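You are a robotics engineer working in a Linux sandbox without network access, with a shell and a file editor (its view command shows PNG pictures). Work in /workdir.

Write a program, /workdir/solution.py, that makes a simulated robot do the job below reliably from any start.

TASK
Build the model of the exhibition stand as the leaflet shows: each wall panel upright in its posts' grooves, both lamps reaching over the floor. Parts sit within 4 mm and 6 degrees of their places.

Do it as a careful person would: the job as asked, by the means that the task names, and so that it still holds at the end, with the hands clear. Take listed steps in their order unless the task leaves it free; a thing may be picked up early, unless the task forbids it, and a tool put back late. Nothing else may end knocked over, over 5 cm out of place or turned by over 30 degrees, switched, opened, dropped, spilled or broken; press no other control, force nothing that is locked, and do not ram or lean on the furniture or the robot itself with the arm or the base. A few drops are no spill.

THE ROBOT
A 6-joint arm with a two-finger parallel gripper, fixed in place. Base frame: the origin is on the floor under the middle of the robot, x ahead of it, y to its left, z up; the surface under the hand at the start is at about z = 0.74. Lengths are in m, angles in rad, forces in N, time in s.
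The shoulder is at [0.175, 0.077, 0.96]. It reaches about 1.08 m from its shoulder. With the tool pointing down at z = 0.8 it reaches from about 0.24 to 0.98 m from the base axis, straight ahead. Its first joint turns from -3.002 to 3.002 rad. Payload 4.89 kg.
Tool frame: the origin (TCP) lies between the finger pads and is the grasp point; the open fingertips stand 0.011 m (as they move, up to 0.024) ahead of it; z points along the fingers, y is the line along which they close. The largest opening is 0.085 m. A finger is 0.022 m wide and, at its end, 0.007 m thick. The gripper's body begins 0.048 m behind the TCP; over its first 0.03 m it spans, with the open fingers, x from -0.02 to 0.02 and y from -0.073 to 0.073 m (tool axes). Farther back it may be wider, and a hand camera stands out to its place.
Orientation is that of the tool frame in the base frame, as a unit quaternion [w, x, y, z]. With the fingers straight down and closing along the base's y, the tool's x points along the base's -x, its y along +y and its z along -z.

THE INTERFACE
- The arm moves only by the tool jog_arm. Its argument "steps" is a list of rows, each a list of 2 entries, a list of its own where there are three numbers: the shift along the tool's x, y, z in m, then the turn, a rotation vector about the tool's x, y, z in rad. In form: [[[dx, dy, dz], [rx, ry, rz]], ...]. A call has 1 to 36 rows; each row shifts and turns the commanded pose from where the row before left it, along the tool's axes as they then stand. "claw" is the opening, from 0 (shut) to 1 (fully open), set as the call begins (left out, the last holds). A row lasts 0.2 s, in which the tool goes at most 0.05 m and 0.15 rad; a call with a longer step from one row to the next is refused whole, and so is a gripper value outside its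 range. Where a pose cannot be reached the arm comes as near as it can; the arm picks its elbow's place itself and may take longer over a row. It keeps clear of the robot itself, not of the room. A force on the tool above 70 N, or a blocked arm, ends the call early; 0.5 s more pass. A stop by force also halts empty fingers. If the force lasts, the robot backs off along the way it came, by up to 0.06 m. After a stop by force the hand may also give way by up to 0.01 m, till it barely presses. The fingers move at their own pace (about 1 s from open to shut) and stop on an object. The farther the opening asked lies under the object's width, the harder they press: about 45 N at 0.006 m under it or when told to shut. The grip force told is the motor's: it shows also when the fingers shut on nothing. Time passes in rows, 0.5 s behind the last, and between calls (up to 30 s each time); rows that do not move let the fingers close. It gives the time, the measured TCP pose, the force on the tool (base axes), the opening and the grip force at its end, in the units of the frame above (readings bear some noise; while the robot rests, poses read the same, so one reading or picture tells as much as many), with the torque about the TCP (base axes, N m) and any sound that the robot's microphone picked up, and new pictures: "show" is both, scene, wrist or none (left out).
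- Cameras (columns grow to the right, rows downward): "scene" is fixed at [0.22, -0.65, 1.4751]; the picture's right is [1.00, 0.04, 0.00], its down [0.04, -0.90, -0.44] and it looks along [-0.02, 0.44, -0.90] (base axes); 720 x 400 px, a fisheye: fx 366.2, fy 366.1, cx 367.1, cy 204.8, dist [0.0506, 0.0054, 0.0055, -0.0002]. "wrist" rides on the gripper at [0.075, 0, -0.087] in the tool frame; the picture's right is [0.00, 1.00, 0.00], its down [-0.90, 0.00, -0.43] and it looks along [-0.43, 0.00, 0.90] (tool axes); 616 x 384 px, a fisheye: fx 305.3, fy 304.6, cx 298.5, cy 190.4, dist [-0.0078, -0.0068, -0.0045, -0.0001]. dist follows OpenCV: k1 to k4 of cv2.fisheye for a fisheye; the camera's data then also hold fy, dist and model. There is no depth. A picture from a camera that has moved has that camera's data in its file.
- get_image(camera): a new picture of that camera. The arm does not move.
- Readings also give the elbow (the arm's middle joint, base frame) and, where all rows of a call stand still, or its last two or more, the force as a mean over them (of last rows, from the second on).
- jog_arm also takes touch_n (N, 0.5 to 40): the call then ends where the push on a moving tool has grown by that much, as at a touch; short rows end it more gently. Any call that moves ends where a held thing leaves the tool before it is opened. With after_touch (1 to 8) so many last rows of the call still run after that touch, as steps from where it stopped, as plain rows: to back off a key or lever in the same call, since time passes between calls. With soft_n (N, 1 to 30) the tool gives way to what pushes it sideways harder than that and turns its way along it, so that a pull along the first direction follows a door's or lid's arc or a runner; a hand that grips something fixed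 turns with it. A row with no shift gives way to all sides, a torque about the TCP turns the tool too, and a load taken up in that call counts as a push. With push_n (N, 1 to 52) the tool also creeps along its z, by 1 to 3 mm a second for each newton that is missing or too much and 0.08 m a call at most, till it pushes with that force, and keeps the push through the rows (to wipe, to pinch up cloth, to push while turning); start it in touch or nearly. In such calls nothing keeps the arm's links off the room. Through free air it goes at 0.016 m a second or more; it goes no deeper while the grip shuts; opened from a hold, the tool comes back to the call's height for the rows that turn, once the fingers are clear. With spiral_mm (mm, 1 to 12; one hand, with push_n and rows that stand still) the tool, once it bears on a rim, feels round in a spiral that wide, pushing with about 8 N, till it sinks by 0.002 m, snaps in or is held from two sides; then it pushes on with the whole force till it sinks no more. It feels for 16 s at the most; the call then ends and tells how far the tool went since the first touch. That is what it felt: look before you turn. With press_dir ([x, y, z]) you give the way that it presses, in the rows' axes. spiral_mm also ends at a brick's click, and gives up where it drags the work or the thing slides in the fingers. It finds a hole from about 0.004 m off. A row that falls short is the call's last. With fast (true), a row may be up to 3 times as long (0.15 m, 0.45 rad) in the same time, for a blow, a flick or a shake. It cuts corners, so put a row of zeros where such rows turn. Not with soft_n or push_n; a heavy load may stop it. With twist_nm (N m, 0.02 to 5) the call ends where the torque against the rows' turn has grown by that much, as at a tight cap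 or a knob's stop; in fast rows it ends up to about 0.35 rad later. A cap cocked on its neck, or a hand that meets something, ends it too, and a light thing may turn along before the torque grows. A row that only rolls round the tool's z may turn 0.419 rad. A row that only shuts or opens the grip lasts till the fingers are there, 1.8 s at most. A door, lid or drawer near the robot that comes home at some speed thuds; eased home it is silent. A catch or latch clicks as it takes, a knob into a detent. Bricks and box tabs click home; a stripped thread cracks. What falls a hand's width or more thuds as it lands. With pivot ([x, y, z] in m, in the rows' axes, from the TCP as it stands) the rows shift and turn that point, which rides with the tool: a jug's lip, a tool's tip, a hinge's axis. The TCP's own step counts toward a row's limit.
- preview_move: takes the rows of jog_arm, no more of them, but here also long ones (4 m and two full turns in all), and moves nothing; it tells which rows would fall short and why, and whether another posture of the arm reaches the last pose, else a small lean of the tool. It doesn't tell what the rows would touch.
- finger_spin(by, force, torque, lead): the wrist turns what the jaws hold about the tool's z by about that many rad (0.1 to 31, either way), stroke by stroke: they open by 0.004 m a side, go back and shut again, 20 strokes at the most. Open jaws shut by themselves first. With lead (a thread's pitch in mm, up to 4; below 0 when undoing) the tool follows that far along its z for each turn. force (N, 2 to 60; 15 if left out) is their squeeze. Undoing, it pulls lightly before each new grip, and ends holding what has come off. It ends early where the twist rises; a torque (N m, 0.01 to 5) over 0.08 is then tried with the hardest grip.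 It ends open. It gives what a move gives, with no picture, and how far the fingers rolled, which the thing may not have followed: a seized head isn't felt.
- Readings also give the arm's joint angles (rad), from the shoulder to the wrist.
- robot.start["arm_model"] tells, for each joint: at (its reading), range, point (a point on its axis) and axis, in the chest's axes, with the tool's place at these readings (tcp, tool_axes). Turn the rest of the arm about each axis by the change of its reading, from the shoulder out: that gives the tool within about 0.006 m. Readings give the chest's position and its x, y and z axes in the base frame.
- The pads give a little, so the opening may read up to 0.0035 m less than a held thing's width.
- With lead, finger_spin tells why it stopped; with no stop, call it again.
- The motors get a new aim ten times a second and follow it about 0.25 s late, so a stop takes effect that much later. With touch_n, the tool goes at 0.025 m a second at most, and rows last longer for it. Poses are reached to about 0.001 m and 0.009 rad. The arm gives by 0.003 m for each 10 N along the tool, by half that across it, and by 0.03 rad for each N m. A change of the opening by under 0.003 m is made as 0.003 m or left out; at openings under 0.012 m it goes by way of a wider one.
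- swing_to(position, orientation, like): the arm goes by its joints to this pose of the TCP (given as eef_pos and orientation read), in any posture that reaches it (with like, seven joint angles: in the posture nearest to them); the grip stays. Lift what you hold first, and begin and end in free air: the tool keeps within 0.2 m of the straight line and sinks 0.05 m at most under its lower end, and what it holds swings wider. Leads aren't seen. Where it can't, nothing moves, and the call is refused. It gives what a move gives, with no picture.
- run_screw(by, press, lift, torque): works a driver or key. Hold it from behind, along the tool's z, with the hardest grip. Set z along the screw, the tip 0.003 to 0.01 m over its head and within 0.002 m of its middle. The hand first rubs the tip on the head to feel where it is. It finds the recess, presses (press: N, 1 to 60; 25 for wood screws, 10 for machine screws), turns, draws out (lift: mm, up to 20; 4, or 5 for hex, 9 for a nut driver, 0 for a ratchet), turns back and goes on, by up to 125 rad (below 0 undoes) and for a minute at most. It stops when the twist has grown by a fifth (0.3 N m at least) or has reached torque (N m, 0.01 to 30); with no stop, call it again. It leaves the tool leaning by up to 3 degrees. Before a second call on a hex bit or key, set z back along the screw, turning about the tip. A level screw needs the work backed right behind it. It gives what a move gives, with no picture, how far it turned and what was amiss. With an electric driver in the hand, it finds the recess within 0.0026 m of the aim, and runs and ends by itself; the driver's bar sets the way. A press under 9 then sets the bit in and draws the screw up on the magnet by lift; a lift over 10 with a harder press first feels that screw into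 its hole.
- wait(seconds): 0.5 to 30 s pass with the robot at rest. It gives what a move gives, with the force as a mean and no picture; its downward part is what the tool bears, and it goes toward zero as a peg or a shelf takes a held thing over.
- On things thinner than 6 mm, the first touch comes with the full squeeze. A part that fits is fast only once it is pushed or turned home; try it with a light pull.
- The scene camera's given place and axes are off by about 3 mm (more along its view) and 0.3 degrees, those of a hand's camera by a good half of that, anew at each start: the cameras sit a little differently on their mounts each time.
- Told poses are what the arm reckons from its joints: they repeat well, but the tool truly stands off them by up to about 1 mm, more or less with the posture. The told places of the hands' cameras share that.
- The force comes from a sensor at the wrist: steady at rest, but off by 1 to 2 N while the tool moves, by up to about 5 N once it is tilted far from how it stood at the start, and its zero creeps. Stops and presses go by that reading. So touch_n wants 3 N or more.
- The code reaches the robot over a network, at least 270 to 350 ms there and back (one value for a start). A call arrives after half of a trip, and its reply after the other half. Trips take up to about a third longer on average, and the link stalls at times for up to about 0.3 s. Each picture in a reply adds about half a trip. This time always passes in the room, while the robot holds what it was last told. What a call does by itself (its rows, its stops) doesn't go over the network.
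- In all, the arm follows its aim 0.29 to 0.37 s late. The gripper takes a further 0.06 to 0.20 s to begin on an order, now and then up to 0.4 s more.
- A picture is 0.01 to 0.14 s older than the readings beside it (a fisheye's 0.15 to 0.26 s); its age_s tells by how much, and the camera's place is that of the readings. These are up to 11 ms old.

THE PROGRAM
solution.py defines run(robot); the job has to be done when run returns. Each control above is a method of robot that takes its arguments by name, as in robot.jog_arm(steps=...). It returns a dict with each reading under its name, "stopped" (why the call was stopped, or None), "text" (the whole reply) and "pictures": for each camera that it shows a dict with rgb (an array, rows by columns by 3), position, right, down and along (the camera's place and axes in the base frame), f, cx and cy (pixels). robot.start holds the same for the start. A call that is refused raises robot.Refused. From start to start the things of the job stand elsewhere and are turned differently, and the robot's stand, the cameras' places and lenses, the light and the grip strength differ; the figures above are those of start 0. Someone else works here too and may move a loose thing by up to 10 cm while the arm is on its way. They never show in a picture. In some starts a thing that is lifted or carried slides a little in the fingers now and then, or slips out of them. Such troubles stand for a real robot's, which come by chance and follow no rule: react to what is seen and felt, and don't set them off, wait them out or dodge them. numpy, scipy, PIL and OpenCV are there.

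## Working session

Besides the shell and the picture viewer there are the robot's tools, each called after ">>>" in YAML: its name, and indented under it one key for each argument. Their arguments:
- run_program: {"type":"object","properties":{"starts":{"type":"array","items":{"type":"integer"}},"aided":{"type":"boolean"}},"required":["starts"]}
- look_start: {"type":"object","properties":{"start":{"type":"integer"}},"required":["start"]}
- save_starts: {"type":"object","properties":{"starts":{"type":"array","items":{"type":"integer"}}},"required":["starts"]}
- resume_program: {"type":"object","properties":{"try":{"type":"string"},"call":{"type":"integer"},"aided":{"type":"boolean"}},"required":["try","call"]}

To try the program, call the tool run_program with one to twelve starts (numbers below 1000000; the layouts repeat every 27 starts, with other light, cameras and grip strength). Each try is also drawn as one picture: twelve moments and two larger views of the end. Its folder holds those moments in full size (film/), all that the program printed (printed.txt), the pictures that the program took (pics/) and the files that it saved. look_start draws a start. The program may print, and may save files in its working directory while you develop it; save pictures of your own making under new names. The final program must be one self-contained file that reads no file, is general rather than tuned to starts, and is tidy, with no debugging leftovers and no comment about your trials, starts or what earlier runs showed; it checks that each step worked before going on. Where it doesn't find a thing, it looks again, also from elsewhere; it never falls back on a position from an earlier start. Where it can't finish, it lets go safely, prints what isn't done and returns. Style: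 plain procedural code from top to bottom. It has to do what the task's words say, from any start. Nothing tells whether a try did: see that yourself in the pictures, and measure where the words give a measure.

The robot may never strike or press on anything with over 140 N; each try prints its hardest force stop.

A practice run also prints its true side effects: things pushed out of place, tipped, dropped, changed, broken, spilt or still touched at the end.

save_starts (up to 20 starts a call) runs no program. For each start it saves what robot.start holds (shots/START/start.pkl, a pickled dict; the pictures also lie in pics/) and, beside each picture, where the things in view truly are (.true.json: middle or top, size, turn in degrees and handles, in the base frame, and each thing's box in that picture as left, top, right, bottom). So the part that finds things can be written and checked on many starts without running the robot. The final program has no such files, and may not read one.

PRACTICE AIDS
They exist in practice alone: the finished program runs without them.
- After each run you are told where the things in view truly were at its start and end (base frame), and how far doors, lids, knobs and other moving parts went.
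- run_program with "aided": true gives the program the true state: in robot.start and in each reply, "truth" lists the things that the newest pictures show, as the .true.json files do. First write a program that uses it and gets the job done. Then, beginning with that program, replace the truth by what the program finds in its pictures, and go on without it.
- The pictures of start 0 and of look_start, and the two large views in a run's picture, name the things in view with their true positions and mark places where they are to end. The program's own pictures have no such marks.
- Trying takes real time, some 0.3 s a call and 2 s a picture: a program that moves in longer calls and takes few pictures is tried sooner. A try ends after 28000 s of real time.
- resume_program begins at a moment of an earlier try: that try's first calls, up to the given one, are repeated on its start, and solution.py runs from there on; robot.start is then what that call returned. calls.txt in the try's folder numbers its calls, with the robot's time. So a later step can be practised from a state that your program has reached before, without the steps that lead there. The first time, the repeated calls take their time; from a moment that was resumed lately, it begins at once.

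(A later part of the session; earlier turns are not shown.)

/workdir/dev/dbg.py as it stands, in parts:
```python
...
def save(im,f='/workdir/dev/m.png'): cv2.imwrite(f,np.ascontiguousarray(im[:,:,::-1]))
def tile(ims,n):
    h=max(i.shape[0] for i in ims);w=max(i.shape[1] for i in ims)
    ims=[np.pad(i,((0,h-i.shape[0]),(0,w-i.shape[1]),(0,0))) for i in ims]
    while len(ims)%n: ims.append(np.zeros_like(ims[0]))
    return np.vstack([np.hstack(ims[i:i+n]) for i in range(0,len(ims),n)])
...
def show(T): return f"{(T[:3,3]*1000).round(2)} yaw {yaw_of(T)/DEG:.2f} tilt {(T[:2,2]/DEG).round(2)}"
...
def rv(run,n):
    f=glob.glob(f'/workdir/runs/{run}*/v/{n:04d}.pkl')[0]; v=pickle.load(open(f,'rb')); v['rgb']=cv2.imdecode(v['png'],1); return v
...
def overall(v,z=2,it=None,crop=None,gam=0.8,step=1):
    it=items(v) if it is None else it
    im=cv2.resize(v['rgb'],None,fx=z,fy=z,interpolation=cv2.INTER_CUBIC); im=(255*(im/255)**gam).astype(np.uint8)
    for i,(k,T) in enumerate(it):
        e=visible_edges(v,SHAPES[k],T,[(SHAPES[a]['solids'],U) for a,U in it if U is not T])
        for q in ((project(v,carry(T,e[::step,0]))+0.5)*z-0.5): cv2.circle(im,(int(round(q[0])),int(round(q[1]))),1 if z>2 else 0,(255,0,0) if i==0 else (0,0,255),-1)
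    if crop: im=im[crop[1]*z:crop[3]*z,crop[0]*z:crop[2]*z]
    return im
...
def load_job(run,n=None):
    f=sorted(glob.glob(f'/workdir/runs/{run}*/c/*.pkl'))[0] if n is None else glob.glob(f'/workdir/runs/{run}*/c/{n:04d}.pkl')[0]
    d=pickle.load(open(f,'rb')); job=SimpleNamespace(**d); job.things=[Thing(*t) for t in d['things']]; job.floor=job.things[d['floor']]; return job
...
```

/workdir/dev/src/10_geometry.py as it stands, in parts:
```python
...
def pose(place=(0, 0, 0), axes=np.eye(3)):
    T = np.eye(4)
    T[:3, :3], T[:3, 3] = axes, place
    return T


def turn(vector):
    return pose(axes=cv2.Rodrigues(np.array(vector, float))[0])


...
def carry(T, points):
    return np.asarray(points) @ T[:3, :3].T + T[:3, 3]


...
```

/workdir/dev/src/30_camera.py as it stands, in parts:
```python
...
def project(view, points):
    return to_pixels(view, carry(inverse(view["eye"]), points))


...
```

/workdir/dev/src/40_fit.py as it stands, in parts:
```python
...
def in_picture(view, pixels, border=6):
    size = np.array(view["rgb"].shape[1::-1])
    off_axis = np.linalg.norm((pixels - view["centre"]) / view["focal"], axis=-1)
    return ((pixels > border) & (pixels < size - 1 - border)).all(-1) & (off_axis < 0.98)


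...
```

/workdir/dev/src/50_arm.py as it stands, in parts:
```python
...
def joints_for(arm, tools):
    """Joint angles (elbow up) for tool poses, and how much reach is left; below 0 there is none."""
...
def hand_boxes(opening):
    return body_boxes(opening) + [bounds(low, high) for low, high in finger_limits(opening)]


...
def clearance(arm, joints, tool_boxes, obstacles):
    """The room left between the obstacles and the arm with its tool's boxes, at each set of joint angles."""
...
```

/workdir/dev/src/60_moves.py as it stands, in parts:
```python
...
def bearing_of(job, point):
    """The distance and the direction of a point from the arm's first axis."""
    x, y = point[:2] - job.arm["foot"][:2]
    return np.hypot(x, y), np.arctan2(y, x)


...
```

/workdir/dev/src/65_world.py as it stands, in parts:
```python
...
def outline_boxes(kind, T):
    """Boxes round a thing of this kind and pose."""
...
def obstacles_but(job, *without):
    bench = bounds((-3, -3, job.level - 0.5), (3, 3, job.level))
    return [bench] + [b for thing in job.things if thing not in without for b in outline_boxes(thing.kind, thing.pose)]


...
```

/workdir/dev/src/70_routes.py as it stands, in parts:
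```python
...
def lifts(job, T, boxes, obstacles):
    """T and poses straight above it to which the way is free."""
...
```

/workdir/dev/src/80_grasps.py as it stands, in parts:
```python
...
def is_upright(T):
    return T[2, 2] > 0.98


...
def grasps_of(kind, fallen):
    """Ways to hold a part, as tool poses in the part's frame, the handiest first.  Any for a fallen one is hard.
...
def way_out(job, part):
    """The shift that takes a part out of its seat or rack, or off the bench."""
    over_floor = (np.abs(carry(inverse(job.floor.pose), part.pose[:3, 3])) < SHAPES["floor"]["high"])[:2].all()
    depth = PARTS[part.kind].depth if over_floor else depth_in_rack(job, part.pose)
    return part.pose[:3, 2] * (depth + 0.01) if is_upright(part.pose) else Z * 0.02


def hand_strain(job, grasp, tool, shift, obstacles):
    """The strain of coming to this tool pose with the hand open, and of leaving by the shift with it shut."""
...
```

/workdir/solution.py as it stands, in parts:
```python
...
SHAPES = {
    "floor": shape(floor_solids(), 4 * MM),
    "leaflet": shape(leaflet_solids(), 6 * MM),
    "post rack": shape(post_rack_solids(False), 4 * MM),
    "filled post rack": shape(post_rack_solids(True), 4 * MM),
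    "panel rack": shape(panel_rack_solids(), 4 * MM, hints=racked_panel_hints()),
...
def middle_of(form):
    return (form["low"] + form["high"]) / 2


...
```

```bash
cd /workdir/runs; awk -F'[][]' '$2>=340' 038_start356/log.txt | cut -c1-200 | head -80
```

```text
[340] DROP teal panel 4 12 [290.8 884.  881.4] yaw 134.7 tilt [1.4 1.2]
[341]    SOUND heard: thud
[342]   TROUBLE in do_next the teal panel slipped out of the fingers
[342] ===== ['teal panel'] held teal panel doubt [] 1585 s
[342] ===== ['teal panel'] held None doubt ['teal panel'] 1585 s
[345]   confirm teal panel 3 0.38 [-0.85 -0.5   0.69] [-3.65  0.25  0.14]
[345]   best teal panel 0.05 [366.1 776.5 739.2] yaw 75.9 tilt [ 0. -0.]
[345]   FOUND teal panel [364.3 807.4 769.9] yaw 124.2 tilt [47.1 32.6] truth [([0.413, 0.841, 0.77], -55.0, 90)] mid [0.414, 0.842, 0.769]
[345] ===== ['teal panel'] held None doubt [] 1611 s
[346]   plan white panel 1.2 [-0.    0.   88.07] [  0. 180.   0.] 0.021
[347]   confirm white panel 1 0.85 [ 0.51  0.43 -1.36] [ 0.11  0.02 -0.22]
[351]   took 2.9 [-0.12  0.    0.43] [ 0.   -0.15  0.  ]
[354]   hold 0.77 [-1.33  0.43  7.21] [ 0.17  3.27 -0.04]
[354]   floor True 0.77 [-0.54  0.06 -0.07] [-0.06  0.04 -0.09]
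[354]   seat [0.   0.07 0.  ] [0. 0. 0.]
[357]   steer 2 [ 0.27  0.32 -0.2 ] [ 0.21 -0.38  0.18]
[359]   hold 0.75 [ 0.98  0.01 -0.45] [-0.01  0.84  0.  ]
[362]   POKE white panel True [-3.58  0.68 -6.53] [0.18 0.57 0.18] [-0.2, 0.9, 1.5]
[364]   floor True 0.81 [-0.45  0.41  0.07] [ 0.02 -0.06  0.05]
[364]   confirm white panel 1 0.92 [0.12 0.87 0.16] [ 0.25  0.05 -0.03]
[364] ===== ['teal panel'] held None doubt [] 1693 s
[365]   plan orange panel 0.7 [-0.18  0.   88.06] [  0. 175.   0.] 0.021
[366]   confirm orange panel 1 0.91 [ 0.2   0.1  -0.07] [-0.13  0.05  0.1 ]
[370]   took 2.9 [1.29 0.   1.66] [ 0.   -0.13  0.  ]
[373]   hold 0.89 [-0.16  0.41  0.18] [ 0.13 -0.17  0.03]
[373]   floor True 0.66 [ 0.51 -0.37  0.37] [ 0.01  0.04 -0.04]
[373]   seat [-0.12  0.1   0.  ] [0. 0. 0.]
[375]   steer 1 [-0.04  0.16  0.48] [-0.17 -0.18  0.2 ]
[377]   hold 0.83 [1.27 0.01 2.01] [-0.03  2.47  0.03]
[380]   POKE orange panel True [-3.76  0.28 -2.81] [-0.19  2.39  0.17] [0.8, -0.4, 1.6]
[382]   floor True 0.9 [-0.05  0.08 -0.25] [-0.06  0.01 -0.01]
[382]   confirm orange panel 1 0.65 [ 0.12 -0.07 -0.16] [-0.    0.02  0.06]
[382] ===== ['teal panel'] held None doubt [] 1748 s
[382]   TROUBLE in do_next there is no way to bring the teal panel to its place
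[382] ===== ['teal panel'] held None doubt [] 1751 s
[382]   TROUBLE in do_next there is no way to bring the teal panel to its place
[382] GIVEN UP ('teal panel', 7, 340) ['there is no way to bring the teal panel to its place', 'there is no way to bring the teal panel to its place']
[382] ===== ['purple panel'] held None doubt [] 1755 s
[383]   plan purple panel 3.7 [-35.71   0.   105.94] [  0. 160.   0.] 0.021
[384]   confirm purple panel 1 0.69 [1.28 1.2  2.1 ] [ 5.31 -0.75  0.06]
[387]   TROUBLE in do_next the arm did not arrive: it fell short
[387] ===== ['purple panel'] held None doubt ['purple panel'] 1767 s
[387]   TROUBLE in way_to there is no clear way
[387]   TROUBLE in way_to there is no clear way
[387]   TROUBLE in way_to there is no clear way
[387]   TROUBLE in way_to there is no clear way
[387]   best purple panel 0 
[387]   TROUBLE in way_to there is no clear way
[387]   TROUBLE in way_to there is no clear way
[387]   TROUBLE in way_to there is no clear way
[387]   TROUBLE in way_to there is no clear way
[387]   TROUBLE in way_to there is no clear way
[387]   TROUBLE in way_to there is no clear way
[387]   TROUBLE in way_to there is no clear way
[387]   TROUBLE in way_to there is no clear way
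[387]   best purple panel 0 
[387]   TROUBLE in do_next the purple panel is not to be seen
[387] ===== ['purple panel'] held None doubt ['purple panel'] 1813 s
[387]   TROUBLE in way_to there is no clear way
[387]   TROUBLE in way_to there is no clear way
[387]   TROUBLE in way_to there is no clear way
[387]   TROUBLE in way_to there is no clear way
[387]   best purple panel 0 
[387]   TROUBLE in way_to there is no clear way
[387]   TROUBLE in way_to there is no clear way
[387]   TROUBLE in way_to there is no clear way
[387]   TROUBLE in way_to there is no clear way
[387]   TROUBLE in way_to there is no clear way
[387]   TROUBLE in way_to there is no clear way
[387]   TROUBLE in way_to there is no clear way
[387]   TROUBLE in way_to there is no clear way
[387]   best purple panel 0 
[387]   TROUBLE in do_next the purple panel is not to be seen
[387] ===== ['purple panel'] held None doubt ['purple panel'] 1857 s
[387]   TROUBLE in way_to there is no clear way
[387]   TROUBLE in way_to there is no clear way
[387]   TROUBLE in way_to there is no clear way
[387]   TROUBLE in way_to there is no clear way
[387]   best purple panel 0 
[387]   TROUBLE in way_to there is no clear way
```

```bash
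cd /workdir/runs; awk '$1>=384 && $1<=388' 038_start356/jogs.txt | cut -c1-220; echo; awk -F'[][]' '$2>=434 && $2<=1030' 038_start354/log.txt | grep -E "POKE|TROUBLE|SET_DOWN|plan|STOPPED|SOUND|FOUND" | cut -c1-150 | awk 'NR<=12 || NR%6==0 {print} {last[NR%10]=$0} END{print "..."; for(i=NR-9;i<=NR;i++) print last[i%10]}'; ls 038_start356/c | tail -8
```

```text
384 22 {'show': 'wrist', 'claw': 0.24705882352941178} [0.3652, 0.8859, 0.896] [0.0, -1.6, 0.6] [0.15, -0.03, -0.06] 0.0208 
385 1 {} [0.3696, 0.8902, 0.8939] [-0.3, -1.5, -0.5] [0.19, -0.01, -0.07] 0.0208 
386 12 {'touch_n': 5} [0.3652, 0.8938, 0.8753] [0.1, -1.6, -0.1] [0.17, 0.01, -0.05] 0.0208 
387 3 {} [0.3676, 0.8919, 0.8825] [-0.2, -1.7, -0.5] [0.19, 0.0, -0.09] 0.0208 

[434]   POKE purple panel False [ 2.52  0.64 55.75] [ 0.08 -0.14 -0.1 ] [0.1, 0.4, 2.6]
[481]   POKE purple panel False [ -0.47   0.05 130.82] [ 0.27  0.3  -0.25] [-0.1, 0.0, 0.7]
[490]   POKE purple panel False [ 3.19  1.01 54.03] [ 0.24 -0.73  0.09] [1.7, 1.1, 2.4]
[544]   POKE purple panel False [ 5.03  1.82 16.98] [ 0.16 -2.09 -0.08] [-3.3, -2.6, 3.2]
[616]   POKE purple panel False [ 1.82  0.73 53.93] [-0.01 -0.03  0.21] [1.3, 1.1, 2.9]
[670]   POKE purple panel False [ 6.63  1.93 16.58] [ 0.03 -2.02 -0.38] [-2.7, -2.2, 3.2]
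[742]   POKE purple panel False [ 3.23  1.73 53.74] [ 0.01 -0.6  -0.4 ] [2.0, 1.9, 1.6]
[794]   POKE purple panel False [ 6.08  0.61 13.88] [ 0.23 -2.43 -0.4 ] [-2.7, -2.3, 3.4]
[857]   TROUBLE in do_next the arm did not arrive: it fell short
[857]   SET_DOWN purple panel [334.1 856.3 744.3] yaw 135.0 tilt [-2.2 -1.9]
[866]   POKE purple panel False [ 1.87 -0.7  14.66] [-0.08 -1.28  0.03] [-0.8, 0.3, 0.8]
[878]   POKE purple panel False [  0.88  -0.41 -16.35] [ 0.04 -0.23  0.18] [-0.5, -0.7, 8.3]
[963]   POKE purple panel False [  0.16   1.45 -17.28] [ 0.31 -0.19 -0.01] [-0.3, -0.4, 6.4]
[1030]   plan lamp 2.1 [-0.   -1.47 33.78] [-124.72  124.72    5.45] 0.04
...
[929]   POKE purple panel False [  0.42   0.36 -20.59] [ 0.01  0.11 -0.  ] [0.1, 0.4, 0.6]
[939]   POKE purple panel False [ -4.23   0.94 -23.71] [ 0.54  1.71 -0.42] [-0.7, -0.3, 0.8]
[951]   POKE purple panel False [ -2.29   0.18 -21.08] [ 0.01 -0.16 -0.18] [-0.5, -0.4, 0.7]
[963]   POKE purple panel False [  0.16   1.45 -17.28] [ 0.31 -0.19 -0.01] [-0.3, -0.4, 6.4]
[994]   POKE purple panel False [  1.02   0.45 -17.13] [-0.3  -0.18  0.06] [-0.5, -0.7, 6.0]
[1024]   POKE purple panel True [ -0.3   1.1 -15.3] [-0.12  0.21 -0.08] [-0.8, 0.1, 1.5]
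[1029]   FOUND purple panel [304.6 925.  741.5] yaw 138.1 tilt [38.3 42.6] truth [([0.344, 0.97, 0.741], -42.0, 90)] mid [0.345, 0.97, 0.741]
[1029]   TROUBLE in do_next there is no way to bring the purple panel to its place
[1029]   TROUBLE in do_next there is no way to bring the purple panel to its place
[1030]   plan lamp 2.1 [-0.   -1.47 33.78] [-124.72  124.72    5.45] 0.04
0388.pkl
0389.pkl
0390.pkl
0391.pkl
0392.pkl
0393.pkl
0394.pkl
0395.pkl
```

```bash
cd /workdir/dev; cat > t105.py <<'E'
from dbg import *
job=load_job('038_start356',387)
print(show(job.aim),show(job.tool),job.width)
j,r=joints_for(job.arm,[job.aim,job.tool]); print(j,r)
for t in job.things:
    g=clearance(job.arm,j[:1],hand_boxes(job.width),outline_boxes(t.kind,t.pose))[0]
    if g<.03: print(t.kind,round(g*1e3,1),show(t.pose))
print([round((T[2,3]-job.aim[2,3])*1e3) for T in lifts(job,job.aim,hand_boxes(job.width)+hand_boxes(.085)[3:],obstacles_but(job))])
print([round((T[2,3]-job.aim[2,3])*1e3) for T in lifts(job,job.aim,hand_boxes(job.width),obstacles_but(job))])
ims=[overall(rv('038_start356',384),1),overall(rv('038_start354',426),1),overall(rv('038_start354',432),1),overall(rv('038_start354',360),1)]
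save(tile(ims,2))
E
OMP_NUM_THREADS=1 python3 t105.py
```

```text
[368.5  892.8  882.02] yaw -45.85 tilt [-15.36  12.93] [367.6 891.9 882.5] yaw -45.93 tilt [-14.92  13.38] 0.0208
[[ 1.0052  1.3948  0.      1.4447  1.2162 -1.3335]
 [ 1.0061  1.3732  0.045   1.48    1.2186 -1.3272]] [-1. -1.]
post 19.6 [445.71 794.73 746.13] yaw 44.42 tilt [-0.08 -0.05]
purple panel 0.7 [331.18 926.5  745.33] yaw 134.83 tilt [2.7  2.02]
[0]
[0]
```

View /workdir/dev/m.png

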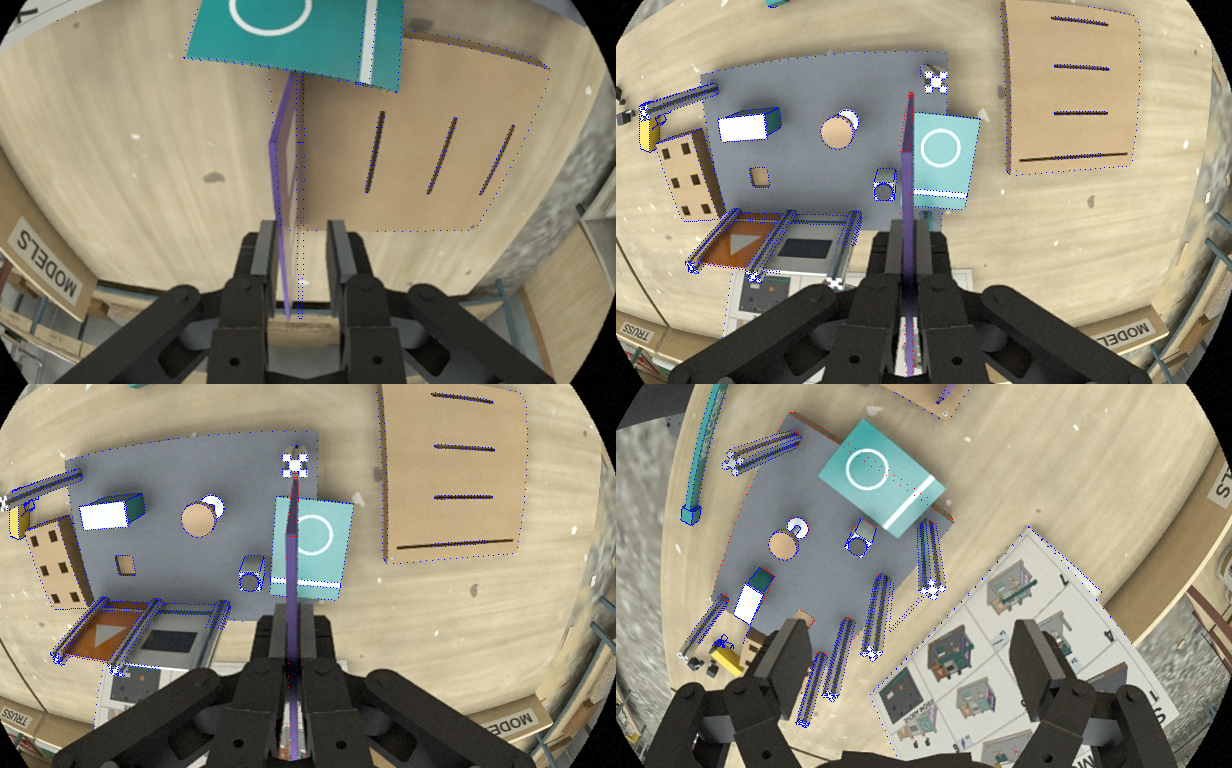

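```bash
cd /workdir/runs; f(){ echo "== $1"; awk -F'[][]' -v a=$2 -v b=$3 '$2>=a && $2<=b' 038_start$1/log.txt | grep -E "DROP|POKE|TROUBLE|SET_DOWN|plan|STOPPED|SOUND|FOUND|took" | cut -c1-200 | head -$4; }; f 354 68 145 30; f 357 83 135 12; f 357 741 782 20; f 357 789 900 26; f 355 425 470 22
```

```text
== 354
[68] DROP tower 13 25 [705.8 368.1 948.6] yaw 45.9 tilt [0.2 0.1]
[70]   TROUBLE in do_next the tower slipped out of the fingers
[73]   FOUND tower [733.5 326.3 753.7] yaw -70.3 tilt [-53.9 -19.3] truth [([0.698, 0.314, 0.754], -160.0, 90)] mid [0.698, 0.314, 0.754]
[74]   plan table 0.0 [-0.    0.   58.95] [  0. 180.   0.] 0.052
[79]   took 33.6 [0.16 0.   1.23] [0.   0.11 0.  ]
[88]   POKE table True [ 0.06  0.15 -0.74] [ 0.04 -0.18  0.18] [0.7, 0.2, 1.3]
[91]   plan counter 0.3 [-0.    0.   58.47] [  0. 180.   0.] 0.046
[96]   took 27.5 [1.02 0.   0.44] [ 0.   -0.05  0.  ]
[104]   POKE counter True [ 0.08 -0.12 -0.95] [0.14 0.5  0.13] [0.9, 0.0, 1.1]
[107]   plan lamp 0.3 [-0.   -0.   33.84] [-127.28  127.28    0.  ] 0.04
[111]   FOUND lamp [630.6 361.2 739.5] yaw 144.8 tilt [-0. -0.] truth [] mid [0.639, 0.373, 0.751]
[111]   TROUBLE in do_next the lamp was not where it had been
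[112]   plan post 1.8 [ -0.   -0.  145.1] [-127.28  127.28    0.  ] 0.033
[117]   took 16.0 [-0.   -0.06  0.53] [ 0.07 -0.    0.  ]
[117]   SET_DOWN post [482.1 316.5 740. ] yaw -63.7 tilt [0. 0.]
[126]   POKE post True [ 0.47 -0.46  0.01] [-0.33  0.86  0.17] [0.2, 0.2, 1.0]
[129]   plan lamp 7.5 [19.29 -0.   30.64] [-177.27    0.     31.26] 0.04
[134]   took 22.4 [-0.08  0.    0.88] [ 0.    0.22 -0.  ]
[134]   SET_DOWN lamp [710.1 184.5 740. ] yaw -173.8 tilt [0. 0.]
[143]   POKE lamp True [-0.38  0.18 -0.65] [-0.26  0.22 -0.21] [0.8, 0.1, 1.6]
[145]   TROUBLE in do_next there is no way to bring the tower to its place
[145]   TROUBLE in do_next there is no way to bring the tower to its place
== 357
[83] DROP plinth 14 23 [456.9 654.  957.9] yaw 47.4 tilt [-0.  -0.2]
[84]    SOUND heard: thud
[85]   TROUBLE in do_next the plinth slipped out of the fingers
[88]   FOUND plinth [382.4 650.9 752.2] yaw 129.5 tilt [44.2 36.4] truth [([0.402, 0.667, 0.751], -142.0, 90)] mid [0.402, 0.667, 0.752]
[89]   plan tower 0.2 [-0.    0.   67.51] [  0. 180.   0.] 0.046
[94]   took 28.0 [-0.24  0.    0.23] [ 0.   -0.03  0.  ]
[102]   POKE tower True [ 0.85 -0.22 -1.62] [0.36 0.35 0.23] [-0.2, 0.2, 1.1]
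[105]   plan table 0.0 [-0.    0.   58.95] [  0. 180.   0.] 0.052
[110]   took 33.6 [-0.3  0.  -0.5] [ 0.   -0.09  0.  ]
[117]   POKE table True [ 0.25 -0.18 -0.8 ] [-0.05  0.1   0.06] [0.3, 0.4, 1.1]
[120]   plan counter 0.2 [ 0.   -0.   58.47] [-180.    0.    0.] 0.046
[125]   took 27.6 [-0.08  0.   -0.2 ] [0.   0.18 0.  ]
== 357
[741] DROP lamp 22 29 [704.7 483.1 955.1] yaw -99.2 tilt [ 1.9 -0.9]
[742]    SOUND heard: thud
[743]   TROUBLE in do_next the lamp slipped out of the fingers
[754]   TROUBLE in do_next the lamp is not to be seen
[765]   FOUND lamp [403.9 134.7 753.9] yaw -38.8 tilt [38.4 41.1] truth [] mid [0.409, 0.148, 0.765]
[766]   plan lamp 2.4 [-0.   -2.92 33.58] [-122.05  122.05   10.68] 0.04
[771]   took 22.4 [-0.   -0.75 -0.48] [ 0.14 -0.    0.  ]
[780]   POKE lamp True [-0.14 -0.28 -0.43] [-0.55 -0.25 -0.01] [0.3, 0.7, 1.1]
[782]   TROUBLE in do_next there is no way to bring the lamp to its place
[782]   TROUBLE in do_next there is no way to bring the lamp to its place
== 357
[789] DROP beam 10 12 [464.  461.8 948.6] yaw -46.1 tilt [0.  0.1]
[791]   TROUBLE in do_next the beam slipped out of the fingers
[794]   FOUND beam [433.7 446.6 741. ] yaw -47.4 tilt [0.6 0.1] truth [([0.434, 0.446, 0.751], -47.0, 180)] mid [0.434, 0.447, 0.752]
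[795]   plan beam 1.3 [60.   -0.   32.16] [-180.    0.    0.] 0.028
[800]   took 10.0 [ 0.3  -0.    1.19] [-0.   -0.06  0.  ]
[806]   POKE beam False [-0.08 -0.24 11.66] [ 0.12  0.5  -0.12] [0.0, 1.2, 1.0]
[812]   POKE beam False [-0.15  0.02 11.12] [ 0.09  0.67 -0.23] [0.3, 1.2, 1.4]
[819]   POKE beam False [-0.46  0.11 11.04] [0.12 0.52 0.19] [-0.1, 0.8, 0.9]
[826]   POKE beam False [-0.08 -0.3  10.85] [ 0.02  0.41 -0.1 ] [-0.2, 0.9, 1.0]
[833]   POKE beam False [-0.22  0.18 10.83] [ 0.02  0.44 -0.12] [0.1, 1.1, 0.5]
[840]   POKE beam False [-0.73  0.66 11.03] [-0.07  0.43 -0.09] [0.0, 0.7, 0.9]
[847]   POKE beam False [ 0.26 -1.08 11.12] [ 0.29  0.34 -0.16] [0.1, 0.4, 0.3]
[856]   POKE beam False [-0.28 -1.23 10.86] [-0.09  0.23 -0.08] [0.0, 0.9, 1.1]
[863]   POKE beam False [-0.5  -0.74 10.83] [-0.09  0.21 -0.12] [0.2, 0.2, 1.0]
[870]   POKE beam False [ 0.06 -0.12 11.34] [-0.13  0.22 -0.2 ] [-0.3, 0.4, 0.1]
[877]   POKE beam False [-1.67 -2.54 10.75] [ 0.07  0.25 -0.14] [0.6, 0.4, 0.9]
[885]   POKE beam False [-0.07 -0.08 11.3 ] [ 0.04  0.25 -0.04] [-0.2, 0.3, 0.9]
[893]   POKE beam False [ 0.38 -0.37 10.16] [ 0.03  0.08 -0.24] [-0.1, 0.4, 0.4]
[900]   POKE beam False [-0.78  1.12 11.26] [-0.03  0.01  0.19] [0.0, 0.7, 0.2]
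== 355
[425] DROP white panel 15 33 [328.7 695.8 963.7] yaw -89.8 tilt [1.1 0.9]
[426]    SOUND heard: thud
[427]    SOUND heard: thud, thud
[427]   TROUBLE in do_next the white panel slipped out of the fingers
[430]   FOUND white panel [179.9 568.6 738. ] yaw 134.7 tilt [9.7 9.7] truth [([0.189, 0.437, 0.001], 130.0, 90)] mid [0.19, 0.579, 0.796]
[431]   plan white panel 5.3 [ -0.     0.   119.07] [  0. 180.   0.] 0.021
[437]   TROUBLE in do_next the fingers did not get the white panel
[448]   TROUBLE in do_next the white panel is not to be seen
[459]   TROUBLE in do_next the white panel is not to be seen
[470]   TROUBLE in do_next the white panel is not to be seen
```

```bash
cd /workdir/dev; cat > t105.py <<'E'
from dbg import *
def crop(run,n,kind,k=0,half=(110,80),z=2):
    v=rv(run,n); job=load_job(run,k); T=[t.pose for t in job.things if t.kind==kind and (not is_upright(t.pose) or kind=='beam')][0]
    p=project(v,carry(T,middle_of(SHAPES[kind]))); im=cv2.getRectSubPix(v['rgb'],(2*half[0],2*half[1]),(float(p[0]),float(p[1])))
    return cv2.resize(im,None,fx=z,fy=z,interpolation=cv2.INTER_CUBIC)
ims=[crop('038_start354',71,'tower',73),crop('038_start357',86,'plinth',88),crop('038_start357',792,'beam',794,(165,120),4/3),crop('038_start357',793,'beam',794,(165,120),4/3),cv2.resize(rv('038_start357',796)['rgb'],(440,274)),cv2.resize(rv('038_start357',803)['rgb'],(440,274))]
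save(tile(ims,3))
E
ls ../runs/038_start357/v | awk '$1>"0742" && $1<"0810"' | tr '\n' ' '; OMP_NUM_THREADS=1 python3 t105.py
```

```text
0744.pkl 0745.pkl 0746.pkl 0747.pkl 0748.pkl 0749.pkl 0750.pkl 0751.pkl 0752.pkl 0753.pkl 0754.pkl 0755.pkl 0756.pkl 0757.pkl 0758.pkl 0759.pkl 0760.pkl 0761.pkl 0762.pkl 0763.pkl 0764.pkl 0765.pkl 0767.pkl 0774.pkl 0782.pkl 0784.pkl 0792.pkl 0793.pkl 0794.pkl 0796.pkl 0803.pkl 0809.pkl 
```

View /workdir/dev/m.png

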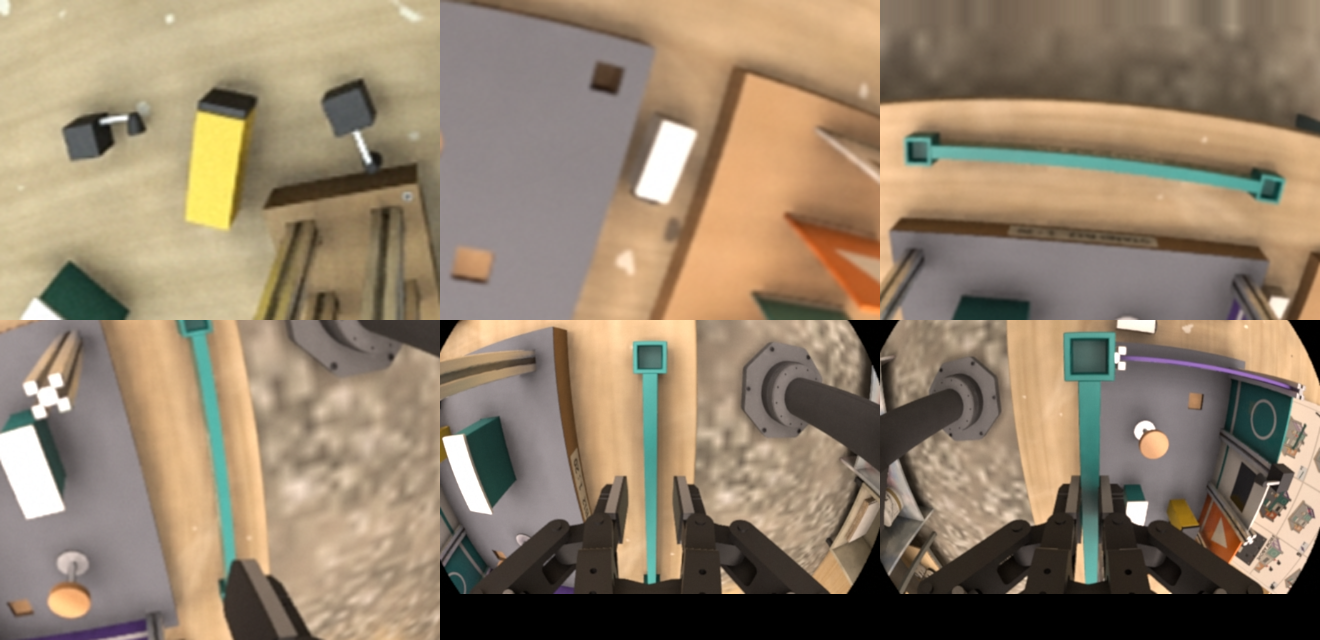

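```bash
cd /workdir/dev; cat > t106.py <<'E'
"""why no plan: t106.py run call kind"""
from wd import *
job=load_job(sys.argv[1],int(sys.argv[2])); kind=sys.argv[3]
part=[t for t in job.things if t.kind==kind and not is_upright(t.pose)][0]
print(show(part.pose),part.pose[2,:3].round(2),'r',bearing_of(job,part.pose[:3,3]))
obs=obstacles_but(job,part); shift=way_out(job,part)
ok=[g for g in grasps_of(kind,True) if hand_strain(job,g,part.pose@g.taking,shift,obs)<np.inf]
print(len(ok),'of',len(grasps_of(kind,True)))
seen=set()
for g in ok:
    T=part.pose@g.taking; key=(g.width,tuple(g.tool[:3,:3].round(2).ravel()))
    if key not in seen: seen.add(key); print(f'w{g.width*1e3:.0f} pen {g.penalty:.1f} strain {hand_strain(job,g,T,shift,obs):.1f} toolz in part {g.tool[:3,2].round(2)} x {g.tool[:3,0].round(2)} at {(g.tool[:3,3]*1e3).round()} world z {T[:3,2].round(2)}')
E
OMP_NUM_THREADS=1 python3 t106.py 038_start354 145 tower;  OMP_NUM_THREADS=1 python3 t106.py 038_start357 135 plinth; OMP_NUM_THREADS=1 python3 t106.py 038_start357 782 lamp;  OMP_NUM_THREADS=1 python3 t106.py 038_start354 416 'teal panel'; OMP_NUM_THREADS=1 python3 t106.py 038_start356 382 'teal panel'
```

```text
[733.47 326.32 753.74] yaw -70.29 tilt [-53.94 -19.32] [0.   1.   0.01] r (np.float64(0.748364464150518), np.float64(0.4511954989646676))
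0 of 1544
[382.37 650.86 752.22] yaw 129.45 tilt [44.21 36.44] [ 0.07  1.   -0.01] r (np.float64(0.726319607498659), np.float64(1.110912992438225))
0 of 1728
[403.91 134.71 753.88] yaw -38.78 tilt [38.43 41.07] [ 0.36 -0.91 -0.19] r (np.float64(0.36934790701064907), np.float64(0.37332214100283845))
0 of 1140
[512.82 747.39 768.95] yaw 123.99 tilt [-47.51 -32.03] [-0. -1.  0.] r (np.float64(0.8738627659106764), np.float64(1.0260712324066987))
0 of 840
[364.29 807.37 769.9 ] yaw 124.25 tilt [47.1  32.62] [ 0.69  0.72 -0.01] r (np.float64(0.8628039096561136), np.float64(1.2103733422652425))
0 of 840
```

```bash
cd /workdir/dev; cat > t107.py <<'E'
from wd import *
job=load_job(sys.argv[1],int(sys.argv[2])); kind=sys.argv[3]
part=[t for t in job.things if t.kind==kind and not is_upright(t.pose)][0]
for g in grasps_of(kind,True):
    if g.width>.08 and g.penalty==min(h.penalty for h in grasps_of(kind,True) if h.tool is g.tool):
        T=part.pose@g.tool
        if T[2,2]>0.1: continue
        j,r=joints_for(job.arm,[T])
        bad=[f'{t.kind}:{c*1e3:.0f}' for t in job.things if t is not part and (c:=clearance(job.arm,j,hand_boxes(.085),outline_boxes(t.kind,t.pose))[0])<.002]
        o=[]
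        for U in (part.home@g.tool,part.home@turn(Z*np.pi)@g.tool):
            j2,r2=joints_for(job.arm,[U]); o.append(f'reach {r2[0]*1e3:.0f} gap {clearance(job.arm,j2,hand_boxes(.085),obstacles_but(job,part))[0]*1e3:.0f}')
        print(round(g.penalty,1),(g.tool[:3,3]*1e3).round(),'z',T[2,2].round(2),f'reach {r[0]*1e3:.0f} bench {clearance(job.arm,j,hand_boxes(.085),obstacles_but(job)[:1])[0]*1e3:.0f}',bad,'| home',*o)
E
OMP_NUM_THREADS=1 python3 t107.py 038_start354 416 'teal panel'; OMP_NUM_THREADS=1 python3 t107.py 038_start356 382 'teal panel'
cat > t105.py <<'E'
from dbg import *
ims=[overall(rv('038_start356',n),1) for n in (343,344)]+[overall(rv('038_start355',n),1) for n in (428,569)]
v=[rv('038_start357',n) for n in range(755,766)]
job=load_job('038_start357',765); L=[t for t in job.things if t.kind=='lamp' and not is_upright(t.pose)][0]
w=[u for u in v if in_picture(u,project(u,L.pose[:3,3]))]
ims+=[overall(u,1,it=[('lamp',L.pose)]) for u in (w[0],w[-1])]
save(tile(ims,2))
E
OMP_NUM_THREADS=1 python3 t105.py
```

```text
7.7 [ -0. -18. 116.] z -0.58 reach 275 bench 31 ['post:-32'] | home reach -1000 gap -8 reach 198 gap 50
7.7 [ -0. -18. 113.] z -0.71 reach 270 bench 32 ['post:-39'] | home reach -1000 gap -7 reach 216 gap 50
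7.7 [ -0. -18. 109.] z -0.82 reach 254 bench 32 ['post:-29'] | home reach -1000 gap 27 reach 224 gap 50
7.7 [  0. -18. 109.] z -0.82 reach 254 bench 32 ['post:-29'] | home reach -1000 gap 45 reach 224 gap 50
7.7 [  0. -18. 105.] z -0.94 reach 212 bench 33 ['post:-28'] | home reach -1000 gap 11 reach 213 gap 26
7.7 [  0. -15. 100.] z -1.0 reach 145 bench 33 ['post:-7'] | home reach -1000 gap -22 reach -1000 gap -49
7.8 [ -0. -18.  96.] z -0.58 reach 258 bench 31 ['post:-30'] | home reach -1000 gap -21 reach 199 gap 50
7.8 [ -0. -18.  93.] z -0.71 reach 253 bench 32 ['post:-29'] | home reach -1000 gap -8 reach 216 gap 50
7.8 [ -0. -18.  89.] z -0.82 reach 237 bench 32 ['post:-29'] | home reach -1000 gap 19 reach 222 gap 34
7.8 [ -0. -18.  85.] z -0.94 reach 195 bench 33 ['post:-9'] | home reach -1000 gap -10 reach 208 gap -1
7.8 [  0. -18.  89.] z -0.82 reach 237 bench 32 ['post:-29'] | home reach -1000 gap 30 reach 222 gap 50
7.8 [  0. -18.  85.] z -0.94 reach 195 bench 33 ['post:-9'] | home reach -1000 gap -5 reach 208 gap 6
7.8 [  0. -15.  80.] z -1.0 reach 127 bench 33 ['post:-7'] | home reach -1000 gap -21 reach -1000 gap -69
7.9 [ -0. -18.  71.] z -0.58 reach 238 bench 31 ['post:-29'] | home reach -1000 gap -38 reach 199 gap 37
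7.9 [ -0. -18.  68.] z -0.71 reach 232 bench 32 ['post:-29'] | home reach -1000 gap -10 reach 215 gap 34
7.9 [ -0. -18.  64.] z -0.82 reach 215 bench 32 ['post:-27', 'plinth:1'] | home reach -1000 gap -2 reach 219 gap 9
7.9 [ -0. -18.  60.] z -0.94 reach 173 bench 32 ['post:0', 'plinth:0'] | home reach -1000 gap -30 reach 202 gap -23
7.9 [ -0. -15.  55.] z -1.0 reach 105 bench 33 ['post:-23', 'plinth:-5'] | home reach -1000 gap -40 reach 150 gap -94
7.9 [  0. -18.  64.] z -0.82 reach 215 bench 32 ['post:-27', 'plinth:1'] | home reach -1000 gap 13 reach 219 gap 31
7.9 [  0. -18.  60.] z -0.94 reach 173 bench 32 ['post:-7', 'plinth:0'] | home reach -1000 gap -23 reach 202 gap -19
7.9 [  0. -15.  55.] z -1.0 reach 105 bench 33 ['post:1', 'plinth:-5'] | home reach -1000 gap -21 reach -1000 gap -94
10.2 [ -0. -18. 105.] z -0.94 reach 212 bench 33 ['post:-28'] | home reach -1000 gap 6 reach 213 gap 19
10.2 [ -0. -15. 100.] z -1.0 reach 145 bench 33 ['post:-2'] | home reach -1000 gap -22 reach 166 gap -49
10.3 [ -0. -15.  80.] z -1.0 reach 127 bench 33 ['post:-10'] | home reach -1000 gap -29 reach 159 gap -69
7.7 [  0.  18. 109.] z -0.59 reach -1000 bench -7 ['floor:-35', 'post:-27', 'post:-42', 'white panel:-30', 'plinth:-19'] | home reach 153 gap 0 reach -1000 gap 18
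7.7 [  0.  18. 105.] z -0.68 reach -1000 bench -4 ['floor:-24', 'post:-7', 'post:-4'] | home reach 142 gap -2 reach -1000 gap 8
7.7 [  0.  15. 100.] z -0.72 reach 46 bench -3 ['floor:-9', 'post:-14', 'post:-18', 'white panel:-14'] | home reach -1000 gap -50 reach -1000 gap 15
7.7 [ -0.  18. 116.] z -0.41 reach -1000 bench -14 ['floor:-42', 'post:1', 'post:-69', 'white panel:-55', 'table:-12', 'plinth:-39'] | home reach 127 gap 50 reach -1000 gap 32
7.7 [ -0.  18. 113.] z -0.51 reach -1000 bench -12 ['floor:-40', 'post:-15', 'post:-60', 'white panel:-47', 'plinth:-36'] | home reach 145 gap 27 reach -1000 gap 27
7.7 [ -0.  18. 109.] z -0.59 reach -1000 bench -7 ['floor:-35', 'post:-27', 'post:-42', 'white panel:-30', 'plinth:-19'] | home reach 153 gap 0 reach -1000 gap 18
7.8 [ 0. 18. 89.] z -0.59 reach -1000 bench -7 ['floor:-35', 'post:-30', 'post:-40', 'white panel:-28', 'plinth:-18'] | home reach 151 gap -12 reach -1000 gap 18
7.8 [ 0. 18. 85.] z -0.68 reach -1000 bench -3 ['floor:-24', 'post:-8', 'post:-3'] | home reach 138 gap -2 reach -1000 gap 8
7.8 [ 0. 15. 80.] z -0.72 reach 65 bench -3 ['floor:-23', 'post:-26', 'post:-35', 'white panel:-17'] | home reach -1000 gap -70 reach -1000 gap 0
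7.8 [-0. 18. 96.] z -0.41 reach -1000 bench -14 ['floor:-42', 'post:-1', 'post:0', 'post:-66', 'white panel:-53', 'table:-9', 'plinth:-38'] | home reach 128 gap 40 reach -1000 gap 22
7.8 [-0. 18. 93.] z -0.51 reach -1000 bench -11 ['floor:-39', 'post:-17', 'post:-58', 'white panel:-44', 'plinth:-34'] | home reach 145 gap 12 reach -1000 gap 28
7.8 [-0. 18. 89.] z -0.59 reach -1000 bench -7 ['floor:-35', 'post:-30', 'post:-40', 'white panel:-28', 'plinth:-18'] | home reach 151 gap -12 reach -1000 gap 14
7.8 [-0. 18. 85.] z -0.68 reach -1000 bench -3 ['floor:-24', 'post:-8', 'post:-3'] | home reach 138 gap -2 reach -1000 gap -12
7.9 [ 0. 18. 64.] z -0.59 reach -1000 bench -6 ['floor:-34', 'post:-35', 'post:-38', 'white panel:-26', 'plinth:-18'] | home reach 148 gap -15 reach -1000 gap 19
7.9 [ 0. 18. 60.] z -0.68 reach -1000 bench -3 ['floor:-28', 'post:-20', 'post:-12', 'purple panel:-2', 'white panel:-3'] | home reach 132 gap -17 reach -1000 gap -0
7.9 [ 0. 15. 55.] z -0.72 reach 88 bench -3 ['floor:-27', 'post:-36', 'post:-35', 'purple panel:-4', 'white panel:-17', 'plinth:-2'] | home reach -1000 gap -95 reach -1000 gap -11
7.9 [-0. 18. 71.] z -0.41 reach -1000 bench -14 ['floor:-41', 'post:-3', 'post:-3', 'post:-63', 'white panel:-49', 'table:-6', 'plinth:-34'] | home reach 128 gap 19 reach -1000 gap 20
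7.9 [-0. 18. 68.] z -0.51 reach -1000 bench -10 ['floor:-38', 'post:-20', 'post:-55', 'white panel:-40', 'plinth:-33'] | home reach 143 gap -7 reach -1000 gap 17
7.9 [-0. 18. 64.] z -0.59 reach -1000 bench -6 ['floor:-34', 'post:-35', 'post:-38', 'white panel:-26', 'plinth:-18'] | home reach 148 gap -15 reach -1000 gap -5
7.9 [-0. 18. 60.] z -0.68 reach 7 bench -3 ['floor:-28', 'post:-20', 'post:-12', 'purple panel:-2', 'white panel:-3'] | home reach 132 gap -23 reach -1000 gap -30
7.9 [-0. 15. 55.] z -0.72 reach 88 bench -3 ['floor:-27', 'post:-36', 'post:-35', 'purple panel:-4', 'white panel:-17', 'plinth:-2'] | home reach 82 gap -95 reach -1000 gap -24
10.2 [ -0.  18. 105.] z -0.68 reach -1000 bench -4 ['floor:-24', 'post:-7', 'post:-4'] | home reach 142 gap -2 reach -1000 gap 3
10.2 [ -0.  15. 100.] z -0.72 reach 46 bench -3 ['floor:-9', 'post:-17', 'post:-18', 'white panel:-14'] | home reach 96 gap -50 reach -1000 gap 8
10.3 [-0. 15. 80.] z -0.72 reach 65 bench -3 ['floor:-23', 'post:-26', 'post:-35', 'white panel:-17'] | home reach 90 gap -70 reach -1000 gap -6Traceback (most recent call last):
  File "/workdir/dev/t105.py", line 6, in <module>
    ims+=[overall(u,1,it=[('lamp',L.pose)]) for u in (w[0],w[-1])]
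                                                      ~^^^
IndexError: list index out of range
```

View /workdir/dev/m.png

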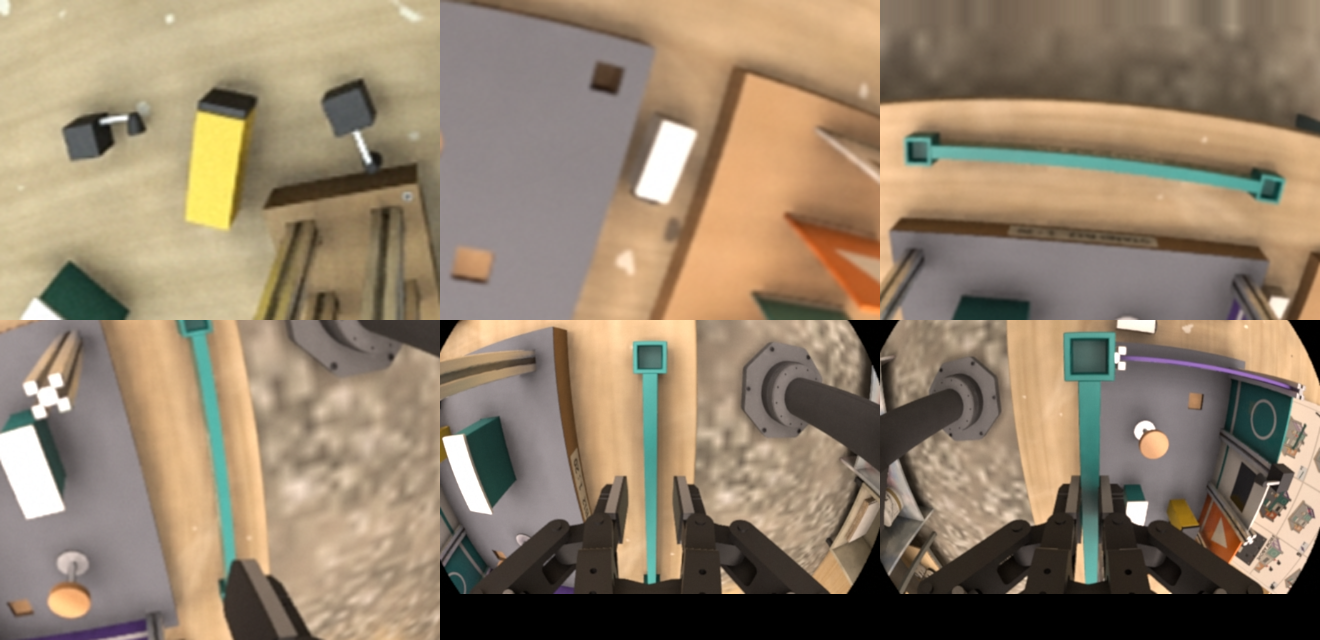

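```bash
cd /workdir/runs; for d in 0[12]*_start* 03[0-7]*_start*; do [ -f $d/log.txt ] || continue; grep -q DROP $d/log.txt && continue; n=$(grep -c "slipped out" $d/log.txt); tot=$((tot+1)); if [ $n -gt 0 ]; then echo "$d $(grep 'slipped out' $d/log.txt | sed 's/ *TROUBLE in do_next the//; s/ slipped out of the fingers//' | tr '\n' ' ') -> $(tail -1 $d/printed.txt 2>/dev/null | cut -c1-60)"; fi; done; echo total $tot
```

```text
023_start245 [79] tower [274] tower  -> Not done: post, teal panel, white panel, orange panel, purpl
027_start301 [125] post  -> Not done: post, teal panel, white panel, orange panel, purpl
027_start317 [26] counter [281] teal panel  -> The stand is built.
034_start343 [83] counter  -> Not done: counter, post, post, post, post, post, post, teal 
034_start348 [225] white panel  -> Not done: white panel, orange panel, purple panel, lamp, lam
036_start401 [200] post  -> The stand is built.
036_start402 [187] post [320] beam  -> Not done: beam.
036_start404 [26] plinth  -> The stand is built.
total 69
```

```bash
cd /workdir/dev; cat > t105.py <<'E'
from dbg import *
ims=[overall(rv('038_start357',n),1,step=3) for n in (744,745,750,751)]
save(tile(ims,2))
E
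OMP_NUM_THREADS=1 python3 t105.py; awk -F'[][]' '$2>=743 && $2<=765' ../runs/038_start357/log.txt | cut -c1-150;  awk -F'[][]' '$2>=424 && $2<=741' ../runs/038_start357/log.txt | grep -E "POKE|TROUBLE|SET_DOWN|plan|STOPPED|SOUND|FOUND" | cut -c1-150 | head -50
```

```text
[743]   TROUBLE in do_next the lamp slipped out of the fingers
[743] ===== ['lamp'] held lamp doubt [] 2981 s
[743] ===== ['lamp'] held None doubt ['lamp'] 2982 s
[746]   confirm lamp 3 0.0 [0. 0. 0.] [0. 0. 0.]
[746]   best lamp 0.16 [884.6 591.6 737.4] yaw -136.0 tilt [0. 0.]
[754]   best lamp 0.25 [1005.8  616.6  740. ] yaw 43.2 tilt [ 0. -0.]
[754]   TROUBLE in do_next the lamp is not to be seen
[754] ===== ['lamp'] held None doubt ['lamp'] 3111 s
[757]   confirm lamp 3 0.0 [0. 0. 0.] [0. 0. 0.]
[757]   best lamp 0.13 [891.6 583.4 738.4] yaw -125.7 tilt [0. 0.]
[765]   best lamp 0.42 [412.3 138.4 740. ] yaw 46.1 tilt [0. 0.]
[765]   FOUND lamp [403.9 134.7 753.9] yaw -38.8 tilt [38.4 41.1] truth [] mid [0.409, 0.148, 0.765]
[765] ===== ['lamp'] held None doubt [] 3260 s
[425]   plan white panel 1.3 [ 0.   -0.   88.07] [-180.    0.    0.] 0.021
[438]   POKE white panel False [  9.45  -0.56 129.64] [-0.25 -7.56 -0.05] [0.3, 0.6, 3.6]
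[448]   POKE white panel False [ 3.65 -0.43 42.91] [-0.13  0.05  0.04] [-1.5, 2.5, -0.5]
[503]   POKE white panel False [  2.94  -0.47 129.22] [ 0.1  -1.26  0.18] [0.4, 0.9, 3.2]
[515]   POKE white panel False [  5.62  -0.25 127.72] [-0.12 -1.9   0.15] [0.7, 0.8, 1.3]
[524]   POKE white panel False [  9.91  -0.27 130.99] [-0.26 -7.58  0.22] [0.3, 0.6, 3.8]
[534]   POKE white panel False [ 2.3  -0.89 42.38] [-0.25  0.64  0.29] [-4.4, 4.4, 0.7]
[591]   POKE white panel True [ 3.18 -0.58  0.06] [-0.27 -0.64  0.15] [-0.3, 1.2, 1.2]
[594]   plan orange panel 1.3 [ 0.   -0.   88.07] [-180.    0.    0.] 0.021
[599]   FOUND orange panel [319.6 771.6 743.9] yaw -45.0 tilt [-2.9 -2.9] truth [([0.316, 0.768, 0.804], -45.0, 4)] mid [0.317, 0.769, 0.804]
[599]   TROUBLE in do_next the orange panel was not where it had been
[600]   plan orange panel 1.3 [ 0.   -0.   88.07] [-180.    0.    0.] 0.021
[616]   POKE orange panel False [ -0.75  -1.09 126.06] [-0.16  0.22  0.11] [0.3, 0.8, 1.2]
[633]   POKE orange panel False [ -1.5   -0.63 126.15] [0.03 0.22 0.11] [0.3, 1.1, 1.0]
[647]   POKE orange panel False [ -0.8   -0.39 125.98] [-0.13 -0.18  0.09] [0.3, 0.8, 0.7]
[662]   POKE orange panel False [  1.21  -1.07 125.99] [-0.33 -0.68  0.07] [0.4, 1.2, 0.8]
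[676]   POKE orange panel False [ -1.2   -0.8  124.03] [-0.27  0.17  0.14] [0.3, 0.5, 1.0]
[692]   POKE orange panel False [  0.02  -0.19 124.9 ] [ 0.06  0.22 -0.03] [0.1, 0.5, 0.3]
[710]   POKE orange panel True [ 3.04 -1.29 -2.8 ] [-0.16 -1.22 -0.22] [-1.0, 0.7, 1.0]
[713]   plan purple panel 1.1 [ 35.53  -0.   105.99] [-178.46    0.     23.49] 0.021
[731]   POKE purple panel True [ 5.87 -0.75 -1.68] [ 0.15 -1.98 -0.11] [0.1, -0.3, 0.9]
[734]   plan lamp 2.2 [-0.   -1.47 33.78] [-124.72  124.72    5.45] 0.04
```

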